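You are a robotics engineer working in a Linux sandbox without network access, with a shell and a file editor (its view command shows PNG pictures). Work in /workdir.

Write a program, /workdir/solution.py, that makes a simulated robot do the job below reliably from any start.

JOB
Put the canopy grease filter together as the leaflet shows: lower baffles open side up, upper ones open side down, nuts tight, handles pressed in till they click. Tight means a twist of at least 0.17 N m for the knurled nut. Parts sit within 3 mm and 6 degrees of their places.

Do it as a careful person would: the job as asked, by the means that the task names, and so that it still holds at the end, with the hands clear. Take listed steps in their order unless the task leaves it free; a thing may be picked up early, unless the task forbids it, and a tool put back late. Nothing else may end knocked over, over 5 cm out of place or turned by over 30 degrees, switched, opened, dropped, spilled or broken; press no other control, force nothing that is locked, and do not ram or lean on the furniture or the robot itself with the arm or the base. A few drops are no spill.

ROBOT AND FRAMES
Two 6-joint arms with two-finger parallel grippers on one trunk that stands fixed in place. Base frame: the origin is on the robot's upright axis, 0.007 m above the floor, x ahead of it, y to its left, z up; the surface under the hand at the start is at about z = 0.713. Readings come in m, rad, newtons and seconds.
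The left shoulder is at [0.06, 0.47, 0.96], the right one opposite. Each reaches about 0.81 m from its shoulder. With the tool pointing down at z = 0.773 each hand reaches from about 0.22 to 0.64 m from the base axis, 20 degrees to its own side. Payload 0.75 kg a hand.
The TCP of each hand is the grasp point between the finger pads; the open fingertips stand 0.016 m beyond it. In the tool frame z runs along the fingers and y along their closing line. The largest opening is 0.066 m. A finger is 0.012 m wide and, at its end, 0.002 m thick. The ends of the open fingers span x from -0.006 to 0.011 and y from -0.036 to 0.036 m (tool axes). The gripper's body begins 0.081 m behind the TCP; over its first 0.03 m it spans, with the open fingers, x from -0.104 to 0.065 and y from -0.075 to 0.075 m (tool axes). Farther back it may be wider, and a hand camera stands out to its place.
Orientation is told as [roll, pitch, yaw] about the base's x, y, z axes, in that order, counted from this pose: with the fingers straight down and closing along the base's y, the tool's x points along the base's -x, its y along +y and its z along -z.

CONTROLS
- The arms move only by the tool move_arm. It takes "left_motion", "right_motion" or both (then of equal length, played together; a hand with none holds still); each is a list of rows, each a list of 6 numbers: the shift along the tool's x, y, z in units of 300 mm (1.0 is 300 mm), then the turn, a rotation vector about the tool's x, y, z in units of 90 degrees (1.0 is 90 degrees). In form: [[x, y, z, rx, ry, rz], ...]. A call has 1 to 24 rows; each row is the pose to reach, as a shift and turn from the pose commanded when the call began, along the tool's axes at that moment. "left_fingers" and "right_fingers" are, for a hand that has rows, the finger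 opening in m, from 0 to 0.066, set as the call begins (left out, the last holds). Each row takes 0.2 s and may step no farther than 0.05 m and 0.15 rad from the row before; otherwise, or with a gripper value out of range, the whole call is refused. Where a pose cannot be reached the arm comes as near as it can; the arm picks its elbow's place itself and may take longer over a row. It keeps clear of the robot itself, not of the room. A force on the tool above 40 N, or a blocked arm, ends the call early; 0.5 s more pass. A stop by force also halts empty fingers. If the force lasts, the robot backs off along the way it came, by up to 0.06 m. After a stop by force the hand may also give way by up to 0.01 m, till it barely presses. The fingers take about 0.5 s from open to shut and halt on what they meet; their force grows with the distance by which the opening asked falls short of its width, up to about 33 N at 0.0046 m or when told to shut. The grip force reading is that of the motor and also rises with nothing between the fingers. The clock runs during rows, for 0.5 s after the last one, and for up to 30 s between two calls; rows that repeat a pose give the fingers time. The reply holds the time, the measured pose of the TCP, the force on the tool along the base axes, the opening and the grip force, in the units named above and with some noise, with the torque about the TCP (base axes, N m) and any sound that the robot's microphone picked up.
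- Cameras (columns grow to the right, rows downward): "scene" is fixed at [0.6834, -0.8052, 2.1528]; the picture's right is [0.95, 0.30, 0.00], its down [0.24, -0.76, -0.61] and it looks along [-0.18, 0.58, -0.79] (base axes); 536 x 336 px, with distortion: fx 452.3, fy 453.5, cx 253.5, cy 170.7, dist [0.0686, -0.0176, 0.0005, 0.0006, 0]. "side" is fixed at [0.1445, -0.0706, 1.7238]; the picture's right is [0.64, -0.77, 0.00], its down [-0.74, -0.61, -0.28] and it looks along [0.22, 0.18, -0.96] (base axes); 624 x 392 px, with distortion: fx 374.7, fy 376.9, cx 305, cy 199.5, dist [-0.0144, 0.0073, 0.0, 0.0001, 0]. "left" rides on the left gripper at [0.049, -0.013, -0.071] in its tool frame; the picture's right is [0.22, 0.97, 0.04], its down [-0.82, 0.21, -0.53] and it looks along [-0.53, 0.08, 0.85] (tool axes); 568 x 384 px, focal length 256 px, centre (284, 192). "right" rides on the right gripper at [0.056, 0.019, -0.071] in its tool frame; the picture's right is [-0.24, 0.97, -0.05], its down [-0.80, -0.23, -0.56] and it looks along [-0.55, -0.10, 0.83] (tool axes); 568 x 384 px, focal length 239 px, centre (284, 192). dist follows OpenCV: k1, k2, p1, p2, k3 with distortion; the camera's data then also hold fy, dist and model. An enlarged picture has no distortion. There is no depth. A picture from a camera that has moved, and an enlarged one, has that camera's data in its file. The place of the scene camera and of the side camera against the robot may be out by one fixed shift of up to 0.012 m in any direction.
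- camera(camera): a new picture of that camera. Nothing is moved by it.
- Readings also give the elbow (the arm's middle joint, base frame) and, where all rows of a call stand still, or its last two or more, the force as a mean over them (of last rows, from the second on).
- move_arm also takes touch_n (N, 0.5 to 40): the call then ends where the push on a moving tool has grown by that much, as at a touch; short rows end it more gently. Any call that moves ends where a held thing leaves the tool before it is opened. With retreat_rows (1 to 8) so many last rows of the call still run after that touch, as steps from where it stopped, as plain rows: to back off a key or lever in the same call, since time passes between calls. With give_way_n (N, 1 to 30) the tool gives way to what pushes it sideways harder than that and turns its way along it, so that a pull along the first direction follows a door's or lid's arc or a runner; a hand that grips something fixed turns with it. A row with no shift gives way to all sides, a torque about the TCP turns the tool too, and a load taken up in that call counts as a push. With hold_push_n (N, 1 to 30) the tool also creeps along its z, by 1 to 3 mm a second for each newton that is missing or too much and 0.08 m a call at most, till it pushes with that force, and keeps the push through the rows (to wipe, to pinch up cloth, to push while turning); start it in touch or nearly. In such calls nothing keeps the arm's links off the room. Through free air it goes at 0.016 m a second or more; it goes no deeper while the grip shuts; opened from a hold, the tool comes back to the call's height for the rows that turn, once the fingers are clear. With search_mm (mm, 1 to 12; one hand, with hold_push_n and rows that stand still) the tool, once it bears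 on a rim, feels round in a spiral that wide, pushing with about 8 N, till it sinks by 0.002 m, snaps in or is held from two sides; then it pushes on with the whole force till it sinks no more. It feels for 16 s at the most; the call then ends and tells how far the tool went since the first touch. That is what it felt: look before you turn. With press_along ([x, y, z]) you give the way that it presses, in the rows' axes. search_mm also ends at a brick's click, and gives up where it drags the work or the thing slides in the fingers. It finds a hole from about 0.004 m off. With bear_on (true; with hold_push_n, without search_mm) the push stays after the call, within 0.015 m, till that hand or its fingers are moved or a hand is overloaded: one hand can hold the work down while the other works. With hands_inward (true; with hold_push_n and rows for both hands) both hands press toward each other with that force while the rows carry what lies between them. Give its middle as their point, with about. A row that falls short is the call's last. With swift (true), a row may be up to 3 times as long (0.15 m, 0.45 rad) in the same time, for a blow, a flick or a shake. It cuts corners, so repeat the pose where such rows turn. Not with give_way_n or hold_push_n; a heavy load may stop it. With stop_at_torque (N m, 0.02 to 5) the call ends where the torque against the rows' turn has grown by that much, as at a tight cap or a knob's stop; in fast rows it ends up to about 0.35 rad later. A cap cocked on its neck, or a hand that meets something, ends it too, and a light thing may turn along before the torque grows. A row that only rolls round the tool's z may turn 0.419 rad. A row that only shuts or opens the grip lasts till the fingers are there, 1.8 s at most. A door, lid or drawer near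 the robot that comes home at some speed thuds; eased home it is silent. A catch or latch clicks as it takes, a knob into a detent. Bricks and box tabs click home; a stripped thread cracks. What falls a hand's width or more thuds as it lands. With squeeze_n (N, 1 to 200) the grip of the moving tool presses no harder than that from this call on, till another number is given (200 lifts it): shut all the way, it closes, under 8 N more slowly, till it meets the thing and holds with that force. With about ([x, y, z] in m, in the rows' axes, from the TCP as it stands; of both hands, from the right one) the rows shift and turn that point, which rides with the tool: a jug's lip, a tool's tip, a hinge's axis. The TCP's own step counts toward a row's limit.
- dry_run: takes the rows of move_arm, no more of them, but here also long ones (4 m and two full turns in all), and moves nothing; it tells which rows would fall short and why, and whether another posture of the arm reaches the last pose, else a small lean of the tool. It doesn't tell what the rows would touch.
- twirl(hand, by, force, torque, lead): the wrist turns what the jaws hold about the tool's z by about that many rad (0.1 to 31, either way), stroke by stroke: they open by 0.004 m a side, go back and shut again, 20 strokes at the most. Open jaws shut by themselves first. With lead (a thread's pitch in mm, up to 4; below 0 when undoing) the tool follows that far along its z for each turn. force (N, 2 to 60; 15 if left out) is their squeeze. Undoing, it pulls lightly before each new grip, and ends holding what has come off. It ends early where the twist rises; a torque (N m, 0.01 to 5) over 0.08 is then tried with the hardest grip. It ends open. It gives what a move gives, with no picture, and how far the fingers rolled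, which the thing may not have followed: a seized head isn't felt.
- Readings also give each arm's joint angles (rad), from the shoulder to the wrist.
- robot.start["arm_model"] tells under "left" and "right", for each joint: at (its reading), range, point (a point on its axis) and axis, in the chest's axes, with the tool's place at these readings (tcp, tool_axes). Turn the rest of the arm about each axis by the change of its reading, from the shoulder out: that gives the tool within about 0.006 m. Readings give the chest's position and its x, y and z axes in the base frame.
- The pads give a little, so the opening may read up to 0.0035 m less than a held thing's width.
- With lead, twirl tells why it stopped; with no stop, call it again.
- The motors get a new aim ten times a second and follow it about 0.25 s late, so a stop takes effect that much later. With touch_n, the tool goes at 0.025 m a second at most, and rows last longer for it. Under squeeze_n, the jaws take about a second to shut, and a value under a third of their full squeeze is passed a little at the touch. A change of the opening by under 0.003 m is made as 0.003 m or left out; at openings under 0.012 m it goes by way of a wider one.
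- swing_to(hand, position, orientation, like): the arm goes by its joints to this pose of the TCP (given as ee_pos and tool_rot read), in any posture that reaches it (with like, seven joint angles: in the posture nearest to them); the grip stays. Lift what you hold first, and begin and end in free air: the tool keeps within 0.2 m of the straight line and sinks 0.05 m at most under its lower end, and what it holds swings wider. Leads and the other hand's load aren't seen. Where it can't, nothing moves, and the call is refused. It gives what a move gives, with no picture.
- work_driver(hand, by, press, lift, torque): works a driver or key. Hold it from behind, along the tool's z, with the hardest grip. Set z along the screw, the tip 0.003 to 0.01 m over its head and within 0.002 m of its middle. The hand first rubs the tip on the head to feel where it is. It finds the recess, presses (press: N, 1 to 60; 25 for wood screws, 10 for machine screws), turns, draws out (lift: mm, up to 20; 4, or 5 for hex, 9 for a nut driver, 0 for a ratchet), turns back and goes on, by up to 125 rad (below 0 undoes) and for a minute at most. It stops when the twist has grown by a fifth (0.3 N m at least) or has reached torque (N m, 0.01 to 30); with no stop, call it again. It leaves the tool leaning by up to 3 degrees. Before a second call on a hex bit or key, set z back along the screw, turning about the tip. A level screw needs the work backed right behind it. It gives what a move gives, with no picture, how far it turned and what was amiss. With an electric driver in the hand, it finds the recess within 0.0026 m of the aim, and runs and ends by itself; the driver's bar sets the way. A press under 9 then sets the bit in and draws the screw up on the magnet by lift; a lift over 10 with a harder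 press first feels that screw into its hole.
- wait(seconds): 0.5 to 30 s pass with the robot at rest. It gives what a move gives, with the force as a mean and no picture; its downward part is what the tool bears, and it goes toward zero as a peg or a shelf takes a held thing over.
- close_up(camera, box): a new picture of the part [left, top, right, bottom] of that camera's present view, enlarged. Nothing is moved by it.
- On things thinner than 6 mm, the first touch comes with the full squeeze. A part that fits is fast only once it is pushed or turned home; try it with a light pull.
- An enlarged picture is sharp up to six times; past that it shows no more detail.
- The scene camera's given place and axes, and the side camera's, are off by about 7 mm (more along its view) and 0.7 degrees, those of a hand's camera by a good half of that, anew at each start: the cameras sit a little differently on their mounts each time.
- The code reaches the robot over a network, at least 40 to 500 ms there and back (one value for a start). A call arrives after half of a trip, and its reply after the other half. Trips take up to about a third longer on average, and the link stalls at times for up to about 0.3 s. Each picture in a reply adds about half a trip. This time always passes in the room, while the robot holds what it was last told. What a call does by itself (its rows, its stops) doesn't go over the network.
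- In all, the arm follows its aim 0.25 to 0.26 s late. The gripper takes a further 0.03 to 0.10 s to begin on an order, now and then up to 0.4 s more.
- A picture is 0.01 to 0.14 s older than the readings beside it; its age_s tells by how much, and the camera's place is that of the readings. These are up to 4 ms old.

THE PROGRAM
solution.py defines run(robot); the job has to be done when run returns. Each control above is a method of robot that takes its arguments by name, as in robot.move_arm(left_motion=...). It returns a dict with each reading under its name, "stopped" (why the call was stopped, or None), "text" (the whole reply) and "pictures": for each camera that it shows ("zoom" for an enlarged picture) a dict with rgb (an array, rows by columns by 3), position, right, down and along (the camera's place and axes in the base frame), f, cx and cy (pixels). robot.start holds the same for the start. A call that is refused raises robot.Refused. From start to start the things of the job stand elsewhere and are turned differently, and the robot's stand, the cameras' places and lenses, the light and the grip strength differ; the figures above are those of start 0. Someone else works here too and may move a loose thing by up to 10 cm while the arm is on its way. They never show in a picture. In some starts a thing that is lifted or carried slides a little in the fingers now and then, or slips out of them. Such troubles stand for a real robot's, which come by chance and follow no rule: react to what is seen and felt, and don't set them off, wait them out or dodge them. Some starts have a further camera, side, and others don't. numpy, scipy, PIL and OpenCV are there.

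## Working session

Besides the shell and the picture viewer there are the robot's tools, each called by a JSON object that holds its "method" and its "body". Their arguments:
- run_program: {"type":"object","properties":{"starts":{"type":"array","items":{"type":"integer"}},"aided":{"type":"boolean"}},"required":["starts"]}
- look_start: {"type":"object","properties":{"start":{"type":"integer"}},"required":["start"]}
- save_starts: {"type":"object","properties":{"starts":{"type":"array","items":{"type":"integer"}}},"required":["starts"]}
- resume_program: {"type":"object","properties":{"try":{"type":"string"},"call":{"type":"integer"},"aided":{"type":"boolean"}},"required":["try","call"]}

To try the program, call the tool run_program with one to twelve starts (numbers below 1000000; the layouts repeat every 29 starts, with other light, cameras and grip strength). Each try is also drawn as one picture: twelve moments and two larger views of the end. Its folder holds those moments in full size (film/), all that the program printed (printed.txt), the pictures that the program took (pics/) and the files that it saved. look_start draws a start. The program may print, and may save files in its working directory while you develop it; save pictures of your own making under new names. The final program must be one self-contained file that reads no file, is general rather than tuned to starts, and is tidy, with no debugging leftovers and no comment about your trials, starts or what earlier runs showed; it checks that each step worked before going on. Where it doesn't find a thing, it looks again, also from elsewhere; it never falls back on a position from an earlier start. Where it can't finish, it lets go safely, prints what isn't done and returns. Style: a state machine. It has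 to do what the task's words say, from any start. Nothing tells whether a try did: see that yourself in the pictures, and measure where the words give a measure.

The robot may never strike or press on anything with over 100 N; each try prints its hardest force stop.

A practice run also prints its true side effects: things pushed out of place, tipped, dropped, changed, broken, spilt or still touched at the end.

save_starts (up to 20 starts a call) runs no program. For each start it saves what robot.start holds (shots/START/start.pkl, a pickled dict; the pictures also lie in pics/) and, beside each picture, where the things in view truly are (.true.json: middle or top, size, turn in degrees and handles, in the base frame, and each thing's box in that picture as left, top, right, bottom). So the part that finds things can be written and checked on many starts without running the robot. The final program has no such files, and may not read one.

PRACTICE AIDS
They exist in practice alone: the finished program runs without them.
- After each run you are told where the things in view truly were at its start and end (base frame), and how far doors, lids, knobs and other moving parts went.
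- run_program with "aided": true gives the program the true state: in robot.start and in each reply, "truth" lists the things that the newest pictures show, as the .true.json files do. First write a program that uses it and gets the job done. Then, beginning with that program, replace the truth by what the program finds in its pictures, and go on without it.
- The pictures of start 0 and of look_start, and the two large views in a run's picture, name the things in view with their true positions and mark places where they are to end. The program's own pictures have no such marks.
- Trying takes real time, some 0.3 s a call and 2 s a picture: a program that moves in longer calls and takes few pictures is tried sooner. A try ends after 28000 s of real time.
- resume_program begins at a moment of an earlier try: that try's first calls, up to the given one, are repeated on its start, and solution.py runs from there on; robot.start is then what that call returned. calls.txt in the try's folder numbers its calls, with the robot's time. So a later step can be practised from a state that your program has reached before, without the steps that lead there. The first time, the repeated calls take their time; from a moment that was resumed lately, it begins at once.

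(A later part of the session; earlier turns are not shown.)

```bash
cd /workdir; cat src/10_geom.py src/20_shape.py src/30_parts.py
```

```text
import collections
import copy
import functools
import itertools

import cv2
import numpy as np
from scipy.linalg import block_diag
from scipy.spatial.transform import Rotation

cv2.setNumThreads(1)

MM = 0.001
DEG = np.pi / 180
UP = np.array([0.0, 0.0, 1.0])
RANDOM = np.random.default_rng(0)


# ---------------------------------------------------------------------------
# Rigid motions. A pose is a 4 x 4 matrix; a step is a shift and a rotation
# vector, both along the base axes, about the pose's own origin.
# ---------------------------------------------------------------------------

def turn(vector):
    vector = np.asarray(vector, float)
    return cv2.Rodrigues(vector)[0] if vector.ndim == 1 else Rotation.from_rotvec(vector).as_matrix()


def turn_vector(matrix):
    return Rotation.from_matrix(matrix).as_rotvec()


def rot_x(angle):
    return turn(np.multiply.outer(angle, [1, 0, 0]))


def rot_y(angle):
    return turn(np.multiply.outer(angle, [0, 1, 0]))


def rot_z(angle):
    return turn(np.multiply.outer(angle, [0, 0, 1]))


def pose(position=(0, 0, 0), rotation=np.eye(3)):
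    result = np.zeros((*np.broadcast_shapes(np.shape(position)[:-1], np.shape(rotation)[:-2]), 4, 4))
    result[..., :3, :3], result[..., :3, 3], result[..., 3, 3] = rotation, position, 1
    return result


def inv(place):
    return pose(-place[:3, :3].T @ place[:3, 3], place[:3, :3].T)


def apply(place, points):
    return np.asarray(points, float) @ place[:3, :3].T + place[:3, 3]


def carried(places, points):
    """The points as each of many poses would carry them."""
    return np.asarray(points) @ places[..., :3, :3].swapaxes(-1, -2) + places[..., None, :3, 3]


def stepped(place, step):
    return pose(place[:3, 3] + step[:3], turn(step[3:]) @ place[:3, :3])


def step_between(start, end):
    return np.r_[end[:3, 3] - start[:3, 3], turn_vector(end[:3, :3] @ start[:3, :3].T)]


def shifted(place, shift):
    return pose(place[:3, 3] + shift, place[:3, :3])


def raised(place, height):
    return shifted(place, height * UP)


def heading(place):
    return np.arctan2(place[1, 0], place[0, 0])


def righting(up):
    """The least turn that brings this direction upright."""
    axis = cross(up, UP) + [1e-9, 0, 0]
    return turn(unit(axis) * np.arctan2(norm(axis), up[..., 2])[..., None])


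def levelled(rotation):
    """The nearest rotation that has one of its axes upright."""
    axis = np.abs(rotation[2]).argmax()
    return righting(rotation[:, axis] * np.sign(rotation[2, axis])) @ rotation


def wrap(angle, period=2 * np.pi):
    return (angle + period / 2) % period - period / 2


def norm(vectors):
    return np.sqrt((np.asarray(vectors) ** 2).sum(-1))


def unit(vectors):
    return vectors / np.maximum(norm(vectors), 1e-12)[..., None]


def cross(a, b):
    return np.stack([a[..., 1] * b[..., 2] - a[..., 2] * b[..., 1],
                     a[..., 2] * b[..., 0] - a[..., 0] * b[..., 2],
                     a[..., 0] * b[..., 1] - a[..., 1] * b[..., 0]], -1)


def lever(offset):
    """Maps a step about one point to the same motion told about point + offset."""
    x, y, z = offset
    result = np.eye(6)
    result[:3, 3:] = [[0, z, -y], [-z, 0, x], [y, -x, 0]]
    return result


def spread(shift_mm, turn_deg, axes=None):
    """Covariance of a step, from its standard deviations along the given axes."""
    sigma = np.r_[np.ones(3) * shift_mm * MM, np.ones(3) * turn_deg * DEG]
    root = np.kron(np.eye(2), np.eye(3) if axes is None else axes) * sigma
    return root @ root.T


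# ---------------------------------------------------------------------------
# Shapes: unions of convex prisms, with sample points along their real edges.
# ---------------------------------------------------------------------------

class Prism:
    """A convex outline (mm, counter-clockwise) drawn out along one axis; it may taper to another."""

    def __init__(self, outline, low, high, axis=2, smooth=False, taper=None):
        order = [(axis + 1) % 3, (axis + 2) % 3, axis]
        bottom, top = np.zeros((2, len(outline), 3))
        bottom[:, order] = np.c_[np.array(outline), np.full(len(outline), low)] * MM
        top[:, order] = np.c_[np.array(outline if taper is None else taper), np.full(len(outline), high)] * MM
        cap = np.eye(3)[axis]
        sides = unit(cross(np.roll(bottom, -1, 0) - bottom, top - bottom))
        self.corners = np.r_[bottom, top]
        self.bounds = self.corners.min(0), self.corners.max(0)
        self.normals = np.r_[sides, [cap, -cap]]
        self.offsets = np.r_[(sides * bottom).sum(1), high * MM, -low * MM]
        self.square = np.abs(self.normals).max(1).min() > 0.9999
        self.edges = []
        for i, side in enumerate(sides):
            j = (i + 1) % len(sides)
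            self.edges += [(bottom[i], bottom[j], side, -cap, False),
                           (top[i], top[j], side, cap, False),
                           (bottom[i], top[i], side, sides[i - 1], smooth)]

    def contains(self, points):
        return (points @ self.normals.T < self.offsets).all(-1)


def box(x, y, z):
    (x0, x1), (y0, y1) = sorted(x), sorted(y)
    return Prism([(x0, y0), (x1, y0), (x1, y1), (x0, y1)], *sorted(z))


def circle(x, y, radius, count):
    angles = (np.arange(count) + 0.5) * 2 * np.pi / count
    radius = radius * 1.5 / (0.5 + np.cos(np.pi / count))
    return np.c_[x + radius * np.cos(angles), y + radius * np.sin(angles)]


def cylinder(x, y, radius, z, count=12):
    return Prism(circle(x, y, radius, count), *z, smooth=True)


def hole(x, y, radius, z, facing=1):
    rim = np.c_[circle(x, y, radius, 12), np.full(12, z)] * MM
    inward = unit(np.array([x, y, z]) * MM - (rim + np.roll(rim, -1, 0)) / 2)
    return [(a, b, facing * UP, unit(facing * UP + 0.01 * side), False)
            for a, b, side in zip(rim, np.roll(rim, -1, 0), inward)]


def tooth(middle, width, low, high, bevel):
    left, right = middle - width / 2, middle + width / 2
    return np.array([(left, low), (right, low), (right, high - bevel), (right - bevel, high),
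                     (left + bevel, high), (left, high - bevel)])


def chamfered(x, y, cut):
    (x0, x1), (y0, y1) = x, y
    return [(x0 + cut, y0), (x1 - cut, y0), (x1, y0 + cut), (x1, y1 - cut),
            (x1 - cut, y1), (x0 + cut, y1), (x0, y1 - cut), (x0, y0 + cut)]


class Shape:
    """A rounded shape shows no edges but its silhouette; the bulk is what a hand has to keep clear of."""

    def __init__(self, solids, holes=(), spacing=1.5 * MM, rounded=False, bulk=None):
        self.solids = solids
        corners = np.concatenate([s.corners for s in solids])
        self.low, self.high = corners.min(0), corners.max(0)
        self.corners = np.array(list(itertools.product(*zip(self.low, self.high))))
        self.boxes = np.float32([s.bounds for s in solids])
        self.bulk = np.float32([s.bounds for s in bulk] if bulk else [(self.low, self.high)])
        edges = [e for s in solids for e in s.edges]
        solid_edges = len(edges)
        edges += [e for rim in holes for e in rim]
        start, end, first, second, smooth = map(np.array, zip(*edges))
        counts = np.maximum(1, np.round(norm(end - start) / spacing)).astype(int)
        edge = np.repeat(np.arange(len(edges)), counts)
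        share = np.concatenate([(np.arange(n) + 0.5) / n for n in counts])
        points = start[edge] + share[:, None] * (end - start)[edge]
        along = unit(end - start)[edge]
        real = (edge >= solid_edges) | self.creased(points, first[edge], cross(along, first[edge]))
        self.edge, self.share = edge[real], share[real]
        self.start, self.end = start, end
        self.points, self.along = points[real], along[real]
        self.first, self.second, self.smooth = first[self.edge], second[self.edge], smooth[self.edge] | rounded

    def creased(self, points, u, v):
        """False where the union of the solids is flat or closed round an edge."""
        angles = (np.arange(16) + 0.5) * np.pi / 8
        ring = points[:, None] + 0.1 * MM * (np.cos(angles)[:, None] * u[:, None]
                                             + np.sin(angles)[:, None] * v[:, None])
        inside = np.zeros(ring.shape[:2], bool)
        for solid, (low, high) in zip(self.solids, self.boxes):
            near = ((points > low - MM) & (points < high + MM)).all(1)
            inside[near] |= solid.contains(ring[near])
        return inside.sum(1) % 8 != 0

    def hides(self, points, eye):
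        """Which points are hidden from the eye; all in the shape's own axes."""
        hidden = np.zeros(len(points), bool)
        rays = unit(eye - points) + 1e-9
        points = points + 0.4 * MM * rays
        a, b = (self.low - points) / rays, (self.high - points) / rays
        near = np.flatnonzero(np.maximum(np.minimum(a, b).max(1), 0) < np.maximum(a, b).min(1))
        if not len(near):
            return hidden
        points, rays = points[near], rays[near]
        enter, leave = np.float32(0), np.float32(9)
        for k, (start, ray) in enumerate(zip(points.T.astype(np.float32), rays.T.astype(np.float32))):
            a, b = (self.boxes[:, :, k].T[:, :, None] - start) / ray
            enter, leave = np.maximum(enter, np.minimum(a, b)), np.minimum(leave, np.maximum(a, b))
        for solid, struck in zip(self.solids, leave - enter > 0.1 * MM):
            index = np.flatnonzero(struck)
            if len(index) and not solid.square:
                rate = rays[index] @ solid.normals.T
                reach = (solid.offsets - points[index] @ solid.normals.T) / rate
                depth = np.where(rate > 0, reach, 9).min(1) - np.where(rate < 0, reach, 0).max(1)
                index = index[depth > 0.1 * MM]
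            hidden[near[index]] = True
        return hidden

    def distance(self, points):
        """How far points lie from the bulk; below zero inside."""
        def from_box(points, low, high):
            x, y, z = (np.maximum(low[k] - points[..., k], points[..., k] - high[k]) for k in range(3))
            outside = np.sqrt(np.maximum(x, 0) ** 2 + np.maximum(y, 0) ** 2 + np.maximum(z, 0) ** 2)
            return outside + np.minimum(np.maximum(np.maximum(x, y), z), 0)

        result = from_box(points, self.low, self.high)
        near = result < 25 * MM
        if len(self.bulk) > 1 and near.any():
            points = points[near]
            result[near] = np.min([from_box(points, *bounds) for bounds in self.bulk], 0)
        return result


# ---------------------------------------------------------------------------
# The kit, in mm. Each part has its origin under its middle and its length
# along x; the frame has its baffles along x.
# ---------------------------------------------------------------------------

SIDES = (-1, 1)
PITCH = 48
STUD_X, STUD_Y, STUD_TOP, THREAD_END = 85, 125, 50.5, 40
PIN_X = 35
COLLAR = 7.7


def frame_shape():
    main, details, rows = [], [], []
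    for a in SIDES:
        main += [box((a * 100, a * 97), (-142, 142), (0, 27.7)), box((-100, 100), (a * 142, a * 139), (0, 27.7)),
                 box((a * 73, a * 100), (-142, 142), (0, 2)), box((-100, 100), (a * 118, a * 142), (0, 2))]
        main += [cylinder(a * STUD_X, b * STUD_Y, 3, (16, STUD_TOP - 1)) for b in SIDES]
        details += [cylinder(a * STUD_X, b * STUD_Y, 6.1, (2, 16)) for b in SIDES]
        details += [Prism(tooth((k - 2.5) * PITCH, 16.4, 2, 15.2, 2), *sorted((a * 76, a * 94)), axis=0)
                    for k in range(6)]
        rows.append(box((a * 76, a * 94), (-130, 130), (0, 15.2)))
    return Shape(main + details, bulk=main + rows)


def baffle_shape():
    wall = np.array([(13.9, 0.3), (14.75, 0.3), (15, 14), (13.9, 14)])
    return Shape([box((-96.2, 96.2), (-13.9, 13.9), (0.3, 1.1))] + [Prism(wall[::a] * [a, 1], -96.2, 96.2, axis=0) for a in SIDES])


def comb_shape():
    teeth = [Prism(tooth((k - 2) * PITCH, 16.4, 4, 17.6, 2)[::-1, ::-1], -9, 9, axis=1) for k in range(5)]
    sleeves = [cylinder(a * STUD_Y, 0, 7.8, (4, 18), 16) for a in SIDES]
    return Shape([box((-137, 137), (-9, 9), (0, 4)), *teeth, *sleeves],
                 [hole(a * STUD_Y, 0, 4.1, 18) for a in SIDES])


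def strip_shape():
    return Shape([box((-137, 137), (-9, 9), (0, 8))],
                 [hole(a * x, 0, radius, 8) for a in SIDES for x, radius in ((STUD_Y, 3.75), (PIN_X, 3.5))])


def nut_shape():
    head = Prism(circle(0, 0, 11.5, 24), 3.7, 13.5, smooth=True, taper=circle(0, 0, 10.85, 24))
    shoulder = Prism(circle(0, 0, COLLAR, 24), 3, 3.7, smooth=True, taper=circle(0, 0, 11.5, 24))
    return Shape([head, shoulder, cylinder(0, 0, COLLAR, (0, 3), 24)],
                 [hole(0, 0, 3.15, 13.5), hole(0, 0, 3, 0, -1)], 0.8 * MM)


def handle_shape():
    section, end = chamfered((-5.6, 5.6), (16.4, 28), 2.2), chamfered((-3.7, 3.7), (18.3, 26.1), 1.1)
    bar = [Prism(section, -39.4, 39.4, 0), Prism(section, 39.4, 41.3, 0, taper=end), Prism(end, -41.3, -39.4, 0, taper=section)]
    posts = [Prism(chamfered((a * PIN_X - 5.8, a * PIN_X + 5.8), (-5.6, 5.6), 0.9), 0.9, 19) for a in SIDES]
    pins = [cylinder(a * PIN_X, 0, 2.8, (-5.8, 0.9)) for a in SIDES]
    points = [Prism(circle(a * PIN_X, 0, 2, 12), -6.6, -5.8, taper=circle(a * PIN_X, 0, 2.8, 12)) for a in SIDES]
    return Shape(bar + posts + pins + points, spacing=MM, rounded=True, bulk=bar + posts + pins)


def block_shape():
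    return Shape([box((-50, 50), (-30, 30), (0, 10))], [hole(a * PIN_X, b * 18, 4, 10) for a in SIDES for b in SIDES])


def finger_shape(opening, sections):
    """Both fingers in the tool's axes; a section gives z, the ends in x, and the faces in y."""
    def outline(section, side):
        _, x0, x1, *faces = section
        y0, y1 = sorted(side * (y + opening / 2 / MM) for y in faces)
        return [(x0, y0), (x1, y0), (x1, y1), (x0, y1)]

    return Shape([Prism(outline(back, side), back[0], front[0], taper=outline(front, side))
                  for side in SIDES for front, back in zip(sections, sections[1:])], spacing=0.7 * MM, rounded=True)


FINGER = [(16, -1.5, 8.45, -0.08, 1.6), (-30, -17.75, 17.3, 4.4, 22.4), (-43, -22.5, 22, 5.5, 28),
          (-52, -26, 29, 6, 30), (-81, -36, 29, 7, 36)]

SHAPES = {"frame": frame_shape(), "baffle": baffle_shape(), "comb": comb_shape(), "strip": strip_shape(),
          "nut": nut_shape(), "handle": handle_shape(), "block": block_shape()}

UPSIDE_DOWN = pose([0, 0, 14 * MM], rot_x(np.pi))


def seat_at(x, y, z, degrees=0):
    return pose(np.array([x, y, z]) * MM, rot_z(degrees * DEG))


# The leaflet's steps. Over its seat, a part meets its guides at the entry height, is held down to the
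# release height, and counts as being in when it is seen below the last height.
Step = collections.namedtuple("Step", "name kind seats entry release allowance")
STEPS = [Step(name, kind, seats, *np.multiply(heights, MM)) for name, kind, seats, heights in (
    ("lower baffles", "baffle", [seat_at(0, k * PITCH, 3) for k in range(-2, 3)], (25, 1, 7)),
    ("combs", "comb", [seat_at(a * STUD_X, 0, 17, 90) for a in SIDES], (34, 5, 5)),
    ("upper baffles", "baffle", [seat_at(0, (k + 0.5) * PITCH, 21) @ UPSIDE_DOWN for k in range(-2, 2)], (14, 0, 4.5)),
    ("clamp strips", "strip", [seat_at(a * STUD_X, 0, 35, 90) for a in SIDES], (16, 1, 3.5)),
    ("nuts", "nut", [seat_at(a * STUD_X, b * STUD_Y, 44) for a in SIDES for b in SIDES], (7.5, 7, 10.5)),
    ("handles", "handle", [seat_at(a * STUD_X, 0, 43, 90) for a in SIDES], (6.5, 2.5, 5)))]
```

```bash
cd /workdir; cat src/40_vision.py src/50_find.py
```

```text
# ---------------------------------------------------------------------------
# Vision: the edges of the shapes are fitted to the edges in the pictures.
# ---------------------------------------------------------------------------

class Body:
    def __init__(self, kind, place, shape=None):
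        self.kind, self.shape, self.pose = kind, shape or SHAPES[kind], place
        self.riders, self.reliefs, self.clicked = {}, {}, False

    def move_to(self, place):
        self.pose = place
        for rider, seat in self.riders.items():
            rider.pose = place @ seat

    @property
    def middle(self):
        return apply(self.pose, (self.shape.low + self.shape.high) / 2)

    @property
    def core(self):
        """Points along the body's middle line."""
        half = (self.shape.high[0] - self.shape.low[0]) / 2 - 6 * MM
        return self.middle + np.outer(np.linspace(-half, half, int(half / (4 * MM)) + 1), self.pose[:3, 0])

    @property
    def corners(self):
        return apply(self.pose, self.shape.corners)

    @property
    def skin(self):
        """Points along the long edges of the box round the body."""
        return np.concatenate(np.linspace(self.corners[:4], self.corners[4:], len(self.core) + 1))

    @property
    def bottom(self):
        return apply(self.pose, self.shape.start)[:, 2].min()

    @property
    def upright(self):
        return self.pose[2, 2] > 0.7

    def top_near(self, point):
        skin = self.skin
        apart = np.abs((skin - point) @ self.pose[:3, 0])
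        return skin[apart < apart.min() + 10 * MM, 2].max()

    def distance(self, points):
        return self.shape.distance(apply(inv(self.pose), points))


def resting(kind, rotation, height=0.0):
    """The pose of a part that lies so turned over the origin, with its lowest point at this height."""
    body = Body(kind, pose(rotation=rotation))
    return shifted(body.pose, -np.r_[body.middle[:2], body.bottom - height])


def flipped(body):
    """The pose of a body when it is turned over where it lies."""
    centre = (body.shape.low + body.shape.high) / 2
    return body.pose @ pose(centre, rot_x(np.pi)) @ pose(-centre)


class View:
    """A picture without distortion and the pose of the camera that took it."""

    def __init__(self, picture, place=None):
        self.rgb = np.ascontiguousarray(picture["rgb"])
        self.focal = picture["f"]
        self.centre = np.array([picture["cx"], picture["cy"]]) - 0.5
        self.size = np.array(self.rgb.shape[1::-1])
        self.pose = camera_pose(picture) if place is None else place
        self.free = np.ones(self.rgb.shape[:2], np.uint8)
        self.tone = np.log(cv2.GaussianBlur(self.rgb.astype(np.float32), (0, 0), 0.6) + 25)
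        self.edges = self.distances = self.blue = self.yellow = None

    def project(self, points):
        local = (points - self.pose[:3, 3]) @ self.pose[:3, :3]
        return self.centre + self.focal * local[..., :2] / np.maximum(local[..., 2:], 0.005)

    def rays(self, pixels):
        local = (np.asarray(pixels) - self.centre) / self.focal
        return local @ self.pose[:3, :2].T + self.pose[:3, 2]

    def on_level(self, pixels, height):
        rays = self.rays(pixels)
        return self.pose[:3, 3] + rays * (height - self.pose[2, 3]) / np.minimum(rays[..., 2:], -1e-3)

    def shows(self, pixels, margin=3):
        inside = ((pixels >= margin) & (pixels <= self.size - 1 - margin)).all(-1)
        column, row = np.clip(pixels[inside], 0, self.size - 1).astype(int).T
        inside[inside] = self.free[row, column] > 0
        return inside

    def sample(self, pixels, image=None):
        pixels = pixels.astype(np.float32)
        return cv2.remap(self.tone if image is None else image, pixels[..., 0], pixels[..., 1],
                         cv2.INTER_LINEAR, borderMode=cv2.BORDER_REPLICATE)

    def gradient(self, points, directions):
        """How far each point's picture moves along a direction, per metre that it is shifted."""
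        local = (points - self.pose[:3, 3]) @ self.pose[:3, :3]
        slope = np.c_[directions, -(directions * local[:, :2]).sum(1) / local[:, 2]]
        return (slope * self.focal / local[:, 2:]) @ self.pose[:3, :3].T


def camera_pose(picture):
    u, _, v = np.linalg.svd(np.c_[picture["right"], picture["down"], picture["along"]])
    return pose(picture["position"], u @ v)


class Outline:
    """Points on the edges of a body that a view should show, and what it shows near them."""

    def __init__(self, view, body, others=(), gap=4.0, margin=3):
        self.view, self.body = view, body
        shape = body.shape
        eye = apply(inv(body.pose), view.pose[:3, 3])
        sight = eye - shape.points
        first = np.einsum("ij,ij->i", sight, shape.first) > 0
        second = np.einsum("ij,ij->i", sight, shape.second) > 0
        index = np.flatnonzero(np.where(shape.smooth, first ^ second, first | second))
        pixels = view.project(apply(body.pose, shape.points[index]))
        shown = view.shows(pixels, margin)
        index, pixels = index[shown], pixels[shown]
        run = view.project(apply(body.pose, shape.points[index] + 1.5 * MM * shape.along[index])) - pixels
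        kept = np.flatnonzero(np.diff(np.cumsum(np.minimum(norm(run), gap)) // gap, prepend=0) > 0)
        kept = kept[~shape.hides(shape.points[index[kept]], eye)]
        for other in others:
            if other is not body and len(kept):
                back = inv(other.pose)
                points = apply(back @ body.pose, shape.points[index[kept]])
                kept = kept[~other.shape.hides(points, apply(back, view.pose[:3, 3]))]
        self.index, self.pixels = index[kept], pixels[kept]
        self.local = shape.points[self.index]
        self.run = unit(run[kept])
        self.across = self.run[:, ::-1] * [1, -1]
        self.rim = (first ^ second)[self.index]

    def __len__(self):
        return len(self.index)

    def search(self, reach):
        """Finds the contrast steps within so many pixels across each point."""
        steps = np.arange(-reach - 2, reach + 3.0)
        line = self.pixels[:, None] + steps[:, None] * self.across[:, None]
        profile = sum(self.view.sample(line + k * self.run[:, None]) for k in (-1.5, 0, 1.5)) / 3
        change = profile[:, 2:] - profile[:, :-2]
        grey = change.mean(2, keepdims=True)
        contrast = np.sqrt(grey[..., 0] ** 2 + 2 * ((change - grey) ** 2).sum(2))
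        before, here, after = contrast[:, :-2], contrast[:, 1:-1], contrast[:, 2:]
        peak = (here > before) & (here >= after)
        self.found = steps[2:-2] + np.where(peak, 0.5 * (after - before) / (2 * here - before - after + 1e-9), 0)
        self.strength = peak * np.clip((here - 0.02) / (here + 0.06), 0, 1)
        return self

    def residuals(self, sigma):
        """Weights, distances to the edges found, and their slopes for a step about the base's origin."""
        points = apply(self.body.pose, self.local)
        moved = ((self.view.project(points) - self.pixels) * self.across).sum(1)
        distance = self.found - moved[:, None]
        vote = self.strength * np.exp(-0.5 * (distance / sigma) ** 2)
        total = vote.sum(1)
        slope = self.view.gradient(points, self.across)
        return total / (total + 0.25), (vote * distance).sum(1) / (total + 1e-9), np.c_[slope, cross(points, slope)]

    def support(self, sigma=1.0):
        """For each point, how well the picture bears it out (0 to 1)."""
        if not len(self):
            return np.zeros(0)
        self.search(int(2 * sigma) + 1)
        return (np.minimum(2 * self.strength, 1) * np.exp(-0.5 * (self.found / sigma) ** 2)).max(1)


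class Unknown:
    """Views or bodies that may be off by one common step about a pivot."""

    def __init__(self, members, covariance, pivot=None):
        self.members = members if isinstance(members, list) else [members]
        self.pivot = np.array(self.members[0].pose[:3, 3] if pivot is None else pivot)
        self.prior = self.covariance = covariance
        self.total = np.zeros(6)

    def move(self, step):
        motion = stepped(pose(self.pivot), step) @ pose(-self.pivot)
        for member in self.members:
            member.pose = motion @ member.pose
        self.pivot = self.pivot + step[:3]
        self.total = self.total + step

    def slopes(self, outline, slopes):
        sign = (outline.body in self.members) - (outline.view in self.members)
        return sign * slopes @ lever(-self.pivot)


def fit(views, bodies, unknowns, others=(), sigmas=(4, 2, 1, 0.7), gap=4.0):
    """Moves the unknowns till the bodies' edges lie on those in the views."""
    others = list(dict.fromkeys([*bodies, *others]))
    size = 6 * len(unknowns)
    prior = np.zeros((size, size))
    for k, unknown in enumerate(unknowns):
        prior[6 * k:6 * k + 6, 6 * k:6 * k + 6] = np.linalg.inv(unknown.prior)
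    for sigma in sigmas:
        outlines = [Outline(v, b, others, max(gap, 1.5 * sigma)) for v in views for b in bodies]
        outlines = [o.search(int(2.5 * sigma) + 1) for o in outlines if len(o)]
        for _ in range(5):
            matrix, pull = prior.copy(), -prior @ np.concatenate([u.total for u in unknowns])
            for outline in outlines:
                weight, distance, slopes = outline.residuals(sigma)
                slopes = np.concatenate([u.slopes(outline, slopes) for u in unknowns], 1)
                weighted = slopes.T * weight / (2 * sigma) ** 2
                matrix += weighted @ slopes
                pull += weighted @ distance
            for unknown, step in zip(unknowns, np.linalg.solve(matrix, pull).reshape(-1, 6)):
                unknown.move(1.3 * step)
    covariance = np.linalg.inv(matrix)
    for k, unknown in enumerate(unknowns):
        unknown.covariance = covariance[6 * k:6 * k + 6, 6 * k:6 * k + 6]


def agreement(views, bodies, others=(), sigma=1.0):
    """Share of the bodies' edges that the views bear out, and the number of points tried."""
    others = list(dict.fromkeys([*bodies, *others]))
    support = np.concatenate([Outline(v, b, others).support(sigma) for v in views for b in bodies])
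    return support.sum() / (len(support) + 3), len(support)


def edge_distances(view):
    """At half size and for eight directions: how many pixels away the nearest such edge is."""
    if view.distances is None:
        tone = cv2.resize(view.tone, None, fx=0.5, fy=0.5, interpolation=cv2.INTER_AREA)
        grey = tone.mean(2, keepdims=True)
        tone = 1000 * (grey + 2 * (tone - grey))
        dx, dy = cv2.Sobel(tone, -1, 1, 0), cv2.Sobel(tone, -1, 0, 1)
        edges = cv2.Canny(dx.astype(np.int16), dy.astype(np.int16), 250, 500, L2gradient=True) > 0
        edges &= view.free[::2, ::2][:edges.shape[0], :edges.shape[1]] > 0
        sector = np.arctan2(2 * (dx * dy).sum(2), (dx * dx - dy * dy).sum(2)) * 4 / np.pi
        view.distances = np.array([
            cv2.distanceTransform(np.uint8(~(edges & (np.abs(wrap(sector - k, 8)) < 1))), cv2.DIST_L2, 3)
            for k in range(8)]) * 2
    return view.distances


def hunt(views, bodies, unknown, others=(), tries=1500):
    """Coarse search over all that the unknown may be off by; returns the best few steps."""
    others = list(dict.fromkeys([*bodies, *others]))
    random = np.random.default_rng(0)
    outlines = [o for o in (Outline(v, b, others, 6.0) for v in views for b in bodies) if len(o)]
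    if not outlines:
        return [np.zeros(6)]
    stride = sum(map(len, outlines)) // 160 + 1
    terms = []
    for outline in outlines:
        view, points = outline.view, apply(outline.body.pose, outline.local[::stride])
        sector = np.round(np.arctan2(*outline.across[::stride].T[::-1]) * 8 / np.pi).astype(int) % 8
        slopes = [unknown.slopes(outline, np.c_[np.tile(axis, (len(points), 1)), cross(points, axis)])
                  for axis in view.pose[:3, :3].T]
        terms.append((view, sector, apply(inv(view.pose), points).T.astype(np.float32), np.float32(slopes)))

    def score(steps, blur):
        total = 0
        for view, sector, local, slopes in terms:
            x, y, z = local[:, :, None] + slopes @ steps.T.astype(np.float32)
            scale = np.float32(view.focal / 2) / np.maximum(z, np.float32(0.005))
            distances = edge_distances(view)
            column = (x * scale + np.float32(view.centre[0] / 2 + 0.25)).astype(np.int32)
            row = (y * scale + np.float32(view.centre[1] / 2 + 0.25)).astype(np.int32)
            inside = (column >= 0) & (column < distances.shape[2] - 1) & (row >= 0) & (row < distances.shape[1] - 1)
            column, row = column * inside, row * inside
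            inside &= view.free[2 * row, 2 * column] > 0
            near = 1 / (1 + (distances[sector[:, None], row, column] / np.float32(blur)) ** 2)
            total = total + np.where(inside, near, np.float32(0.4)).sum(0)
        return total

    root = np.linalg.cholesky(unknown.prior)
    motion = np.concatenate([(v.focal * (s[:2] - s[2] * (p[:2] / p[2])[..., None]) / p[2][:, None]).reshape(-1, 6)
                             for v, _, p, s in terms]) @ root
    sway, axes = np.linalg.eigh(2 * motion.T @ motion / len(motion))
    sway = np.sqrt(np.maximum(sway, 1e-9))
    draws = random.normal(size=(tries, 6)) * 1.2
    draws[0] = 0
    blur = max(sway.max() / 4, 3.0)
    while True:
        merit = score(draws @ axes.T @ root.T, blur) - 0.5 * (draws ** 2).sum(1)
        best = []
        for _ in range(12):
            best.append(draws[merit.argmax()])
            merit[norm((draws - best[-1]) * sway) < max(blur, 4)] -= 1000
        if blur < 1.6:
            return [root @ axes @ draw for draw in best[:3]]
        draws = np.repeat(best, 40, 0) + random.normal(size=(480, 6)) * np.minimum(0.5, 0.6 * blur / sway)
        draws[::40] = best
        blur *= 0.75


def locate(views, bodies, unknown, others=(), tries=1500, keep=2):
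    """Coarse search and fit in one; returns the agreement and the number of points behind it."""
    poses, pivot = [m.pose for m in unknown.members], unknown.pivot
    results = []
    for step in hunt(views, bodies, unknown, others, tries)[:keep]:
        for member, place in zip(unknown.members, poses):
            member.pose = place
        unknown.pivot, unknown.total = pivot, np.zeros(6)
        unknown.move(step)
        fit(views, bodies, [unknown], others, (2.5, 1.2), 7.0)
        share = agreement(views, bodies, others)[0]
        results.append((share, [m.pose for m in unknown.members], unknown.pivot, unknown.total))
        if share > 0.7:
            break
    _, poses, unknown.pivot, unknown.total = max(results, key=lambda result: result[0])
    for member, place in zip(unknown.members, poses):
        member.pose = place
    fit(views, bodies, [unknown], others, (0.8,))
    return agreement(views, bodies, others)


# ---------------------------------------------------------------------------
# Finding parts. The edges of many views are laid onto level planes, where
# those of that height add up; matches in them are then tried on the views.
# ---------------------------------------------------------------------------

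CELL = 1.5 * MM


def edge_pixels(view):
    """The view's edge pixels, the direction in which each edge runs, and its strength."""
    if view.edges is None:
        grey = view.tone.mean(2, keepdims=True)
        tone = cv2.GaussianBlur(1000 * (grey + 2 * (view.tone - grey)), (0, 0), 0.7)
        dx, dy = cv2.Scharr(tone, -1, 1, 0, scale=0.25), cv2.Scharr(tone, -1, 0, 1, scale=0.25)
        edges = cv2.Canny(dx.astype(np.int16), dy.astype(np.int16), 150, 300, L2gradient=True)
        found = np.nonzero(edges * view.free)
        sine, cosine = (cv2.GaussianBlur(x.sum(2), (0, 0), 1.2)[found] for x in (2 * dx * dy, dx * dx - dy * dy))
        angle, size = np.arctan2(sine, cosine) / 2, np.hypot(sine, cosine) ** 0.5
        view.edges = np.c_[found[::-1]], np.c_[-np.sin(angle), np.cos(angle)], size / (size + 200)
    return view.edges


class Evidence:
    def __init__(self, views, low, high, level):
        self.low, self.planes = np.asarray(low), {}
        self.size = ((np.asarray(high) - self.low) / CELL / 4).astype(int) * 4
        grid = np.stack(np.meshgrid(*[np.arange(1.5, n, 4) for n in self.size]), -1) * CELL + self.low
        grid = np.dstack([grid, np.full(grid.shape[:2], level + 10 * MM)])
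        cover, records = 0, []
        for view in views:
            cover = cover + sharpness(view.pose, view.focal, grid) * view.shows(view.project(grid), 0)
            pixels, run, strength = edge_pixels(view)
            points = view.on_level(pixels, level)
            run = (view.on_level(pixels + run / np.abs(run).max(1, keepdims=True), level) - points) @ [1, 1j, 0]
            vote = strength * sharpness(view.pose, view.focal, points) * np.minimum(np.abs(run) / CELL, 3) * np.exp(2j * np.angle(run))
            records.append((points, (view.pose[:3, 3] - points) / (view.pose[2, 3] - level), vote))
        self.points, self.rise, self.votes = map(np.concatenate, zip(*records))
        self.cover = cv2.resize(np.float32(cover), tuple(self.size))

    def cells(self, points):
        column, row = np.moveaxis(np.clip((points[..., :2] - self.low) / CELL + 0.5, 0, self.size - 1).astype(int), -1, 0)
        return row * self.size[0] + column

    def plane(self, height):
        """Per cell, the mean edge at this height, as a complex number at twice the edge's angle."""
        key = round((height - self.points[0, 2]) / (2 * MM))
        if key not in self.planes:
            cells = self.cells(self.points + key * 2 * MM * self.rise)
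            total = np.dstack([np.bincount(cells, part, self.size.prod()).reshape(self.size[::-1])
                               for part in (self.votes.real, self.votes.imag)]).astype(np.float32)
            total[[0, -1]] = total[:, [0, -1]] = 0
            self.planes[key] = cv2.GaussianBlur(total, (0, 0), 1.0) * 2.5 / (self.cover[..., None] + 0.1)
        return self.planes[key]

    def matches(self, body, count):
        """The best merits and places for a body, which is given as it lies but at x = y = 0."""
        shape = body.shape
        points, along = apply(body.pose, shape.points), shape.along @ body.pose[:3, :3].T
        up = body.pose[2, :3]
        shown = (np.abs(along[:, 2]) < 0.5) & ((shape.first @ up > 0.1) != (shape.second @ up > 0.1))
        shown |= np.minimum(shape.first @ up, shape.second @ up) > 0.99
        shown &= ~shape.hides(shape.points, 9 * up)
        points, angles = points[shown], np.angle(along[shown] @ [1, 1j, 0])
        flat = points @ [1, 1j, 0]
        weights = np.where(np.abs(np.cos(angles)) < 0.7, 2.5 if np.ptp(points[:, 0]) > 0.15 else 1, 1)
        order = np.argsort(np.angle(flat - flat.mean()))
        chosen = order[np.searchsorted(np.cumsum(weights[order]), (np.arange(90) + 0.5) / 90 * weights.sum())]

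        def merit(origins, yaws, chosen):
            total = 0
            for k in chosen:
                spot = origins + flat[k] * yaws
                cells = self.cells(np.stack([spot.real, spot.imag], -1))
                edge = self.plane(points[k, 2]).view(np.complex64).ravel()[cells]
                total = total + np.clip((edge * (yaws * yaws * np.exp(2j * angles[k])).conj()).real, -0.1, 0.5)
            return total / len(chosen)

        origins, yaws = [], []
        for anchor in chosen[7::15]:
            plane = cv2.GaussianBlur(self.plane(points[anchor, 2]), (0, 0), 1.0).view(np.complex64)[..., 0]
            rows, columns = np.nonzero(np.abs(self.plane(points[anchor, 2]).view(np.complex64)[..., 0]) > 0.3)
            for side in SIDES:
                yaws.append(side * np.exp(1j * (np.angle(plane[rows, columns]) / 2 - angles[anchor])))
                origins.append(self.low @ [1, 1j] + (columns + 1j * rows) * CELL - flat[anchor] * yaws[-1])
        origins, yaws = np.concatenate(origins), np.concatenate(yaws)
        best = np.argsort(-merit(origins, yaws, chosen[::5]))[:3000]
        origins, yaws = origins[best], yaws[best]
        merits = merit(origins, yaws, chosen)
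        places = []
        while len(places) < count and len(merits) and merits.max() > 0.15:
            k = merits.argmax()
            places.append((merits[k], pose((origins[k].real, origins[k].imag, 0), rot_z(np.angle(yaws[k]))) @ body.pose))
            apart = (origins + flat.mean() * yaws - origins[k] - flat.mean() * yaws[k]) / yaws[k]
            merits[(np.abs(apart.real) < 0.4 * np.ptp(points[:, 0])) & (np.abs(apart.imag) < 6 * MM)] = 0
        return places


def sharpness(camera, focal, points):
    """From 0 to 1: how finely a camera shows a level surface at these points."""
    sight = camera[..., :3, 3] - points
    grain = norm(sight) ** 2 / np.maximum(sight[..., 2], MM) / focal
    return 1 / (1 + (grain / (1.5 * MM)) ** 3)


def best_views(views, body, count=5):
    points = apply(body.pose, body.shape.points[::len(body.shape.points) // 40])
    worth = np.array([(sharpness(view.pose, view.focal, points) * view.shows(view.project(points))).mean() for view in views])
    return [views[k] for k in np.argsort(-worth)[:count] if worth[k] > max(0.1, 0.3 * worth.max())]


def tinted(view, kind):
    """For handles, the view with all but blue left out."""
    if kind != "handle":
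        return view
    if view.blue is None:
        view.blue = copy.copy(view)
        view.blue.tone = np.dstack([np.clip(view.tone[..., 2] - view.tone[..., 0], 0.15, 0.6)] * 3)
        view.blue.edges = view.blue.distances = None
    view.blue.pose = view.pose
    return view.blue


def coverage(views, points):
    """For each point, by how many sharp views it is shown."""
    return sum((sharpness(view.pose, view.focal, points) * view.shows(view.project(points), 8) for view in views),
               np.zeros(len(points)))


def unexplained(view, bodies):
    """The view without the edges that these bodies account for."""
    pixels, run, strength = edge_pixels(view)
    known = np.zeros((*view.free.shape, 2), np.float32)
    for outline in (Outline(view, body, gap=3.0) for body in bodies):
        column, row = np.round(outline.pixels).astype(int).T
        known[row, column] = ((outline.run @ [[1], [1j]]) ** 2).view(float)
    known = cv2.blur(known, (5, 5))[pixels[:, 1], pixels[:, 0]] @ [25, 25j]
    new = (known.conj() * (run @ [1, 1j]) ** 2).real < 0.9
    result = copy.copy(view)
    result.edges = pixels[new], run[new], strength[new]
    return result


def likeness(views, body, others, sigma=1.3):
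    """From 0 to 1: how well the views bear out both the long and the short edges of a body."""
    outlines = [Outline(tinted(view, body.kind), body, others) for view in views]
    support = np.concatenate([outline.support(sigma) for outline in outlines])
    along = body.shape.along[np.concatenate([outline.index for outline in outlines]), :2]
    if body.kind == "nut":
        axes = [unit(view.project(body.middle) - view.project(body.pose[:3, 3])) for view in views]
        along = np.concatenate([np.c_[outline.run @ axis, outline.across @ axis] for outline, axis in zip(outlines, axes)])
    return np.sqrt(np.prod([support[group].sum() / (group.sum() + 2) for group in np.abs(along.T) > 0.7]))


def relief(view, baffle, others):
    """How unevenly a baffle's top is shaded when seen from the side; None if the view can't tell."""
    x, y = np.meshgrid(np.arange(-80, 81, 8) * MM, np.arange(-10, 11) * MM)
    top = apply(baffle.pose, np.dstack([x, y, np.full(x.shape, baffle.shape.high[2] * baffle.upright)]))
    pixels, eye = view.project(top), view.pose[:3, 3]
    shown = view.shows(pixels)
    for other in others:
        back = inv(other.pose)
        shown &= ~other.shape.hides(apply(back, top.reshape(-1, 3) - 2 * MM * UP), apply(back, eye)).reshape(x.shape)
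    _, aside, above = apply(inv(baffle.pose), eye)
    if shown.all(0).sum() < 5 or not 0.4 < abs(aside / above) < 1.7:
        return None
    profile = view.sample(pixels[:, shown.all(0)]).mean(2)
    return np.ptp(np.median(profile - profile.mean(0), 1))


def yellowness(views, points, known):
    """By how much the views show each of these points yellower than the table, but for the known nuts."""
    total, cover = np.zeros((2, len(points)))
    for view in views:
        if view.yellow is None:
            tint = cv2.GaussianBlur(view.tone[..., 0] - view.tone[..., 2], (0, 0), 1.5)
            tint = np.clip(tint - np.quantile(tint[::4, ::4], 0.8) - 0.05, 0, 0.35)
            view.yellow = cv2.GaussianBlur(cv2.morphologyEx(tint, cv2.MORPH_CLOSE, np.ones((15, 15))), (0, 0), 5)
        tint = view.yellow.copy()
        for nut in known:
            if apply(inv(view.pose), nut.middle)[2] > 0.03:
                cv2.fillConvexPoly(tint, cv2.convexHull(np.int32(view.project(nut.corners))), 0)
        pixels = view.project(points)
        shown = view.shows(pixels)
        column, row = pixels[shown].astype(int).T
        weight = sharpness(view.pose, view.focal, points[shown])
        total[shown] += weight * tint[row, column]
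        cover[shown] += weight
    return total / (cover + 1)


def nut_bonus(views, nut):
    """What to add to a nut's likeness for its colour, and for the faint edges of its collar."""
    yellow = yellowness(best_views(views, nut), nut.middle[None], ())[0]
    return np.interp(yellow, (0.035, 0.04, 0.15), (-1, -0.055, 0)) + 0.11 * (not nut.upright)
```

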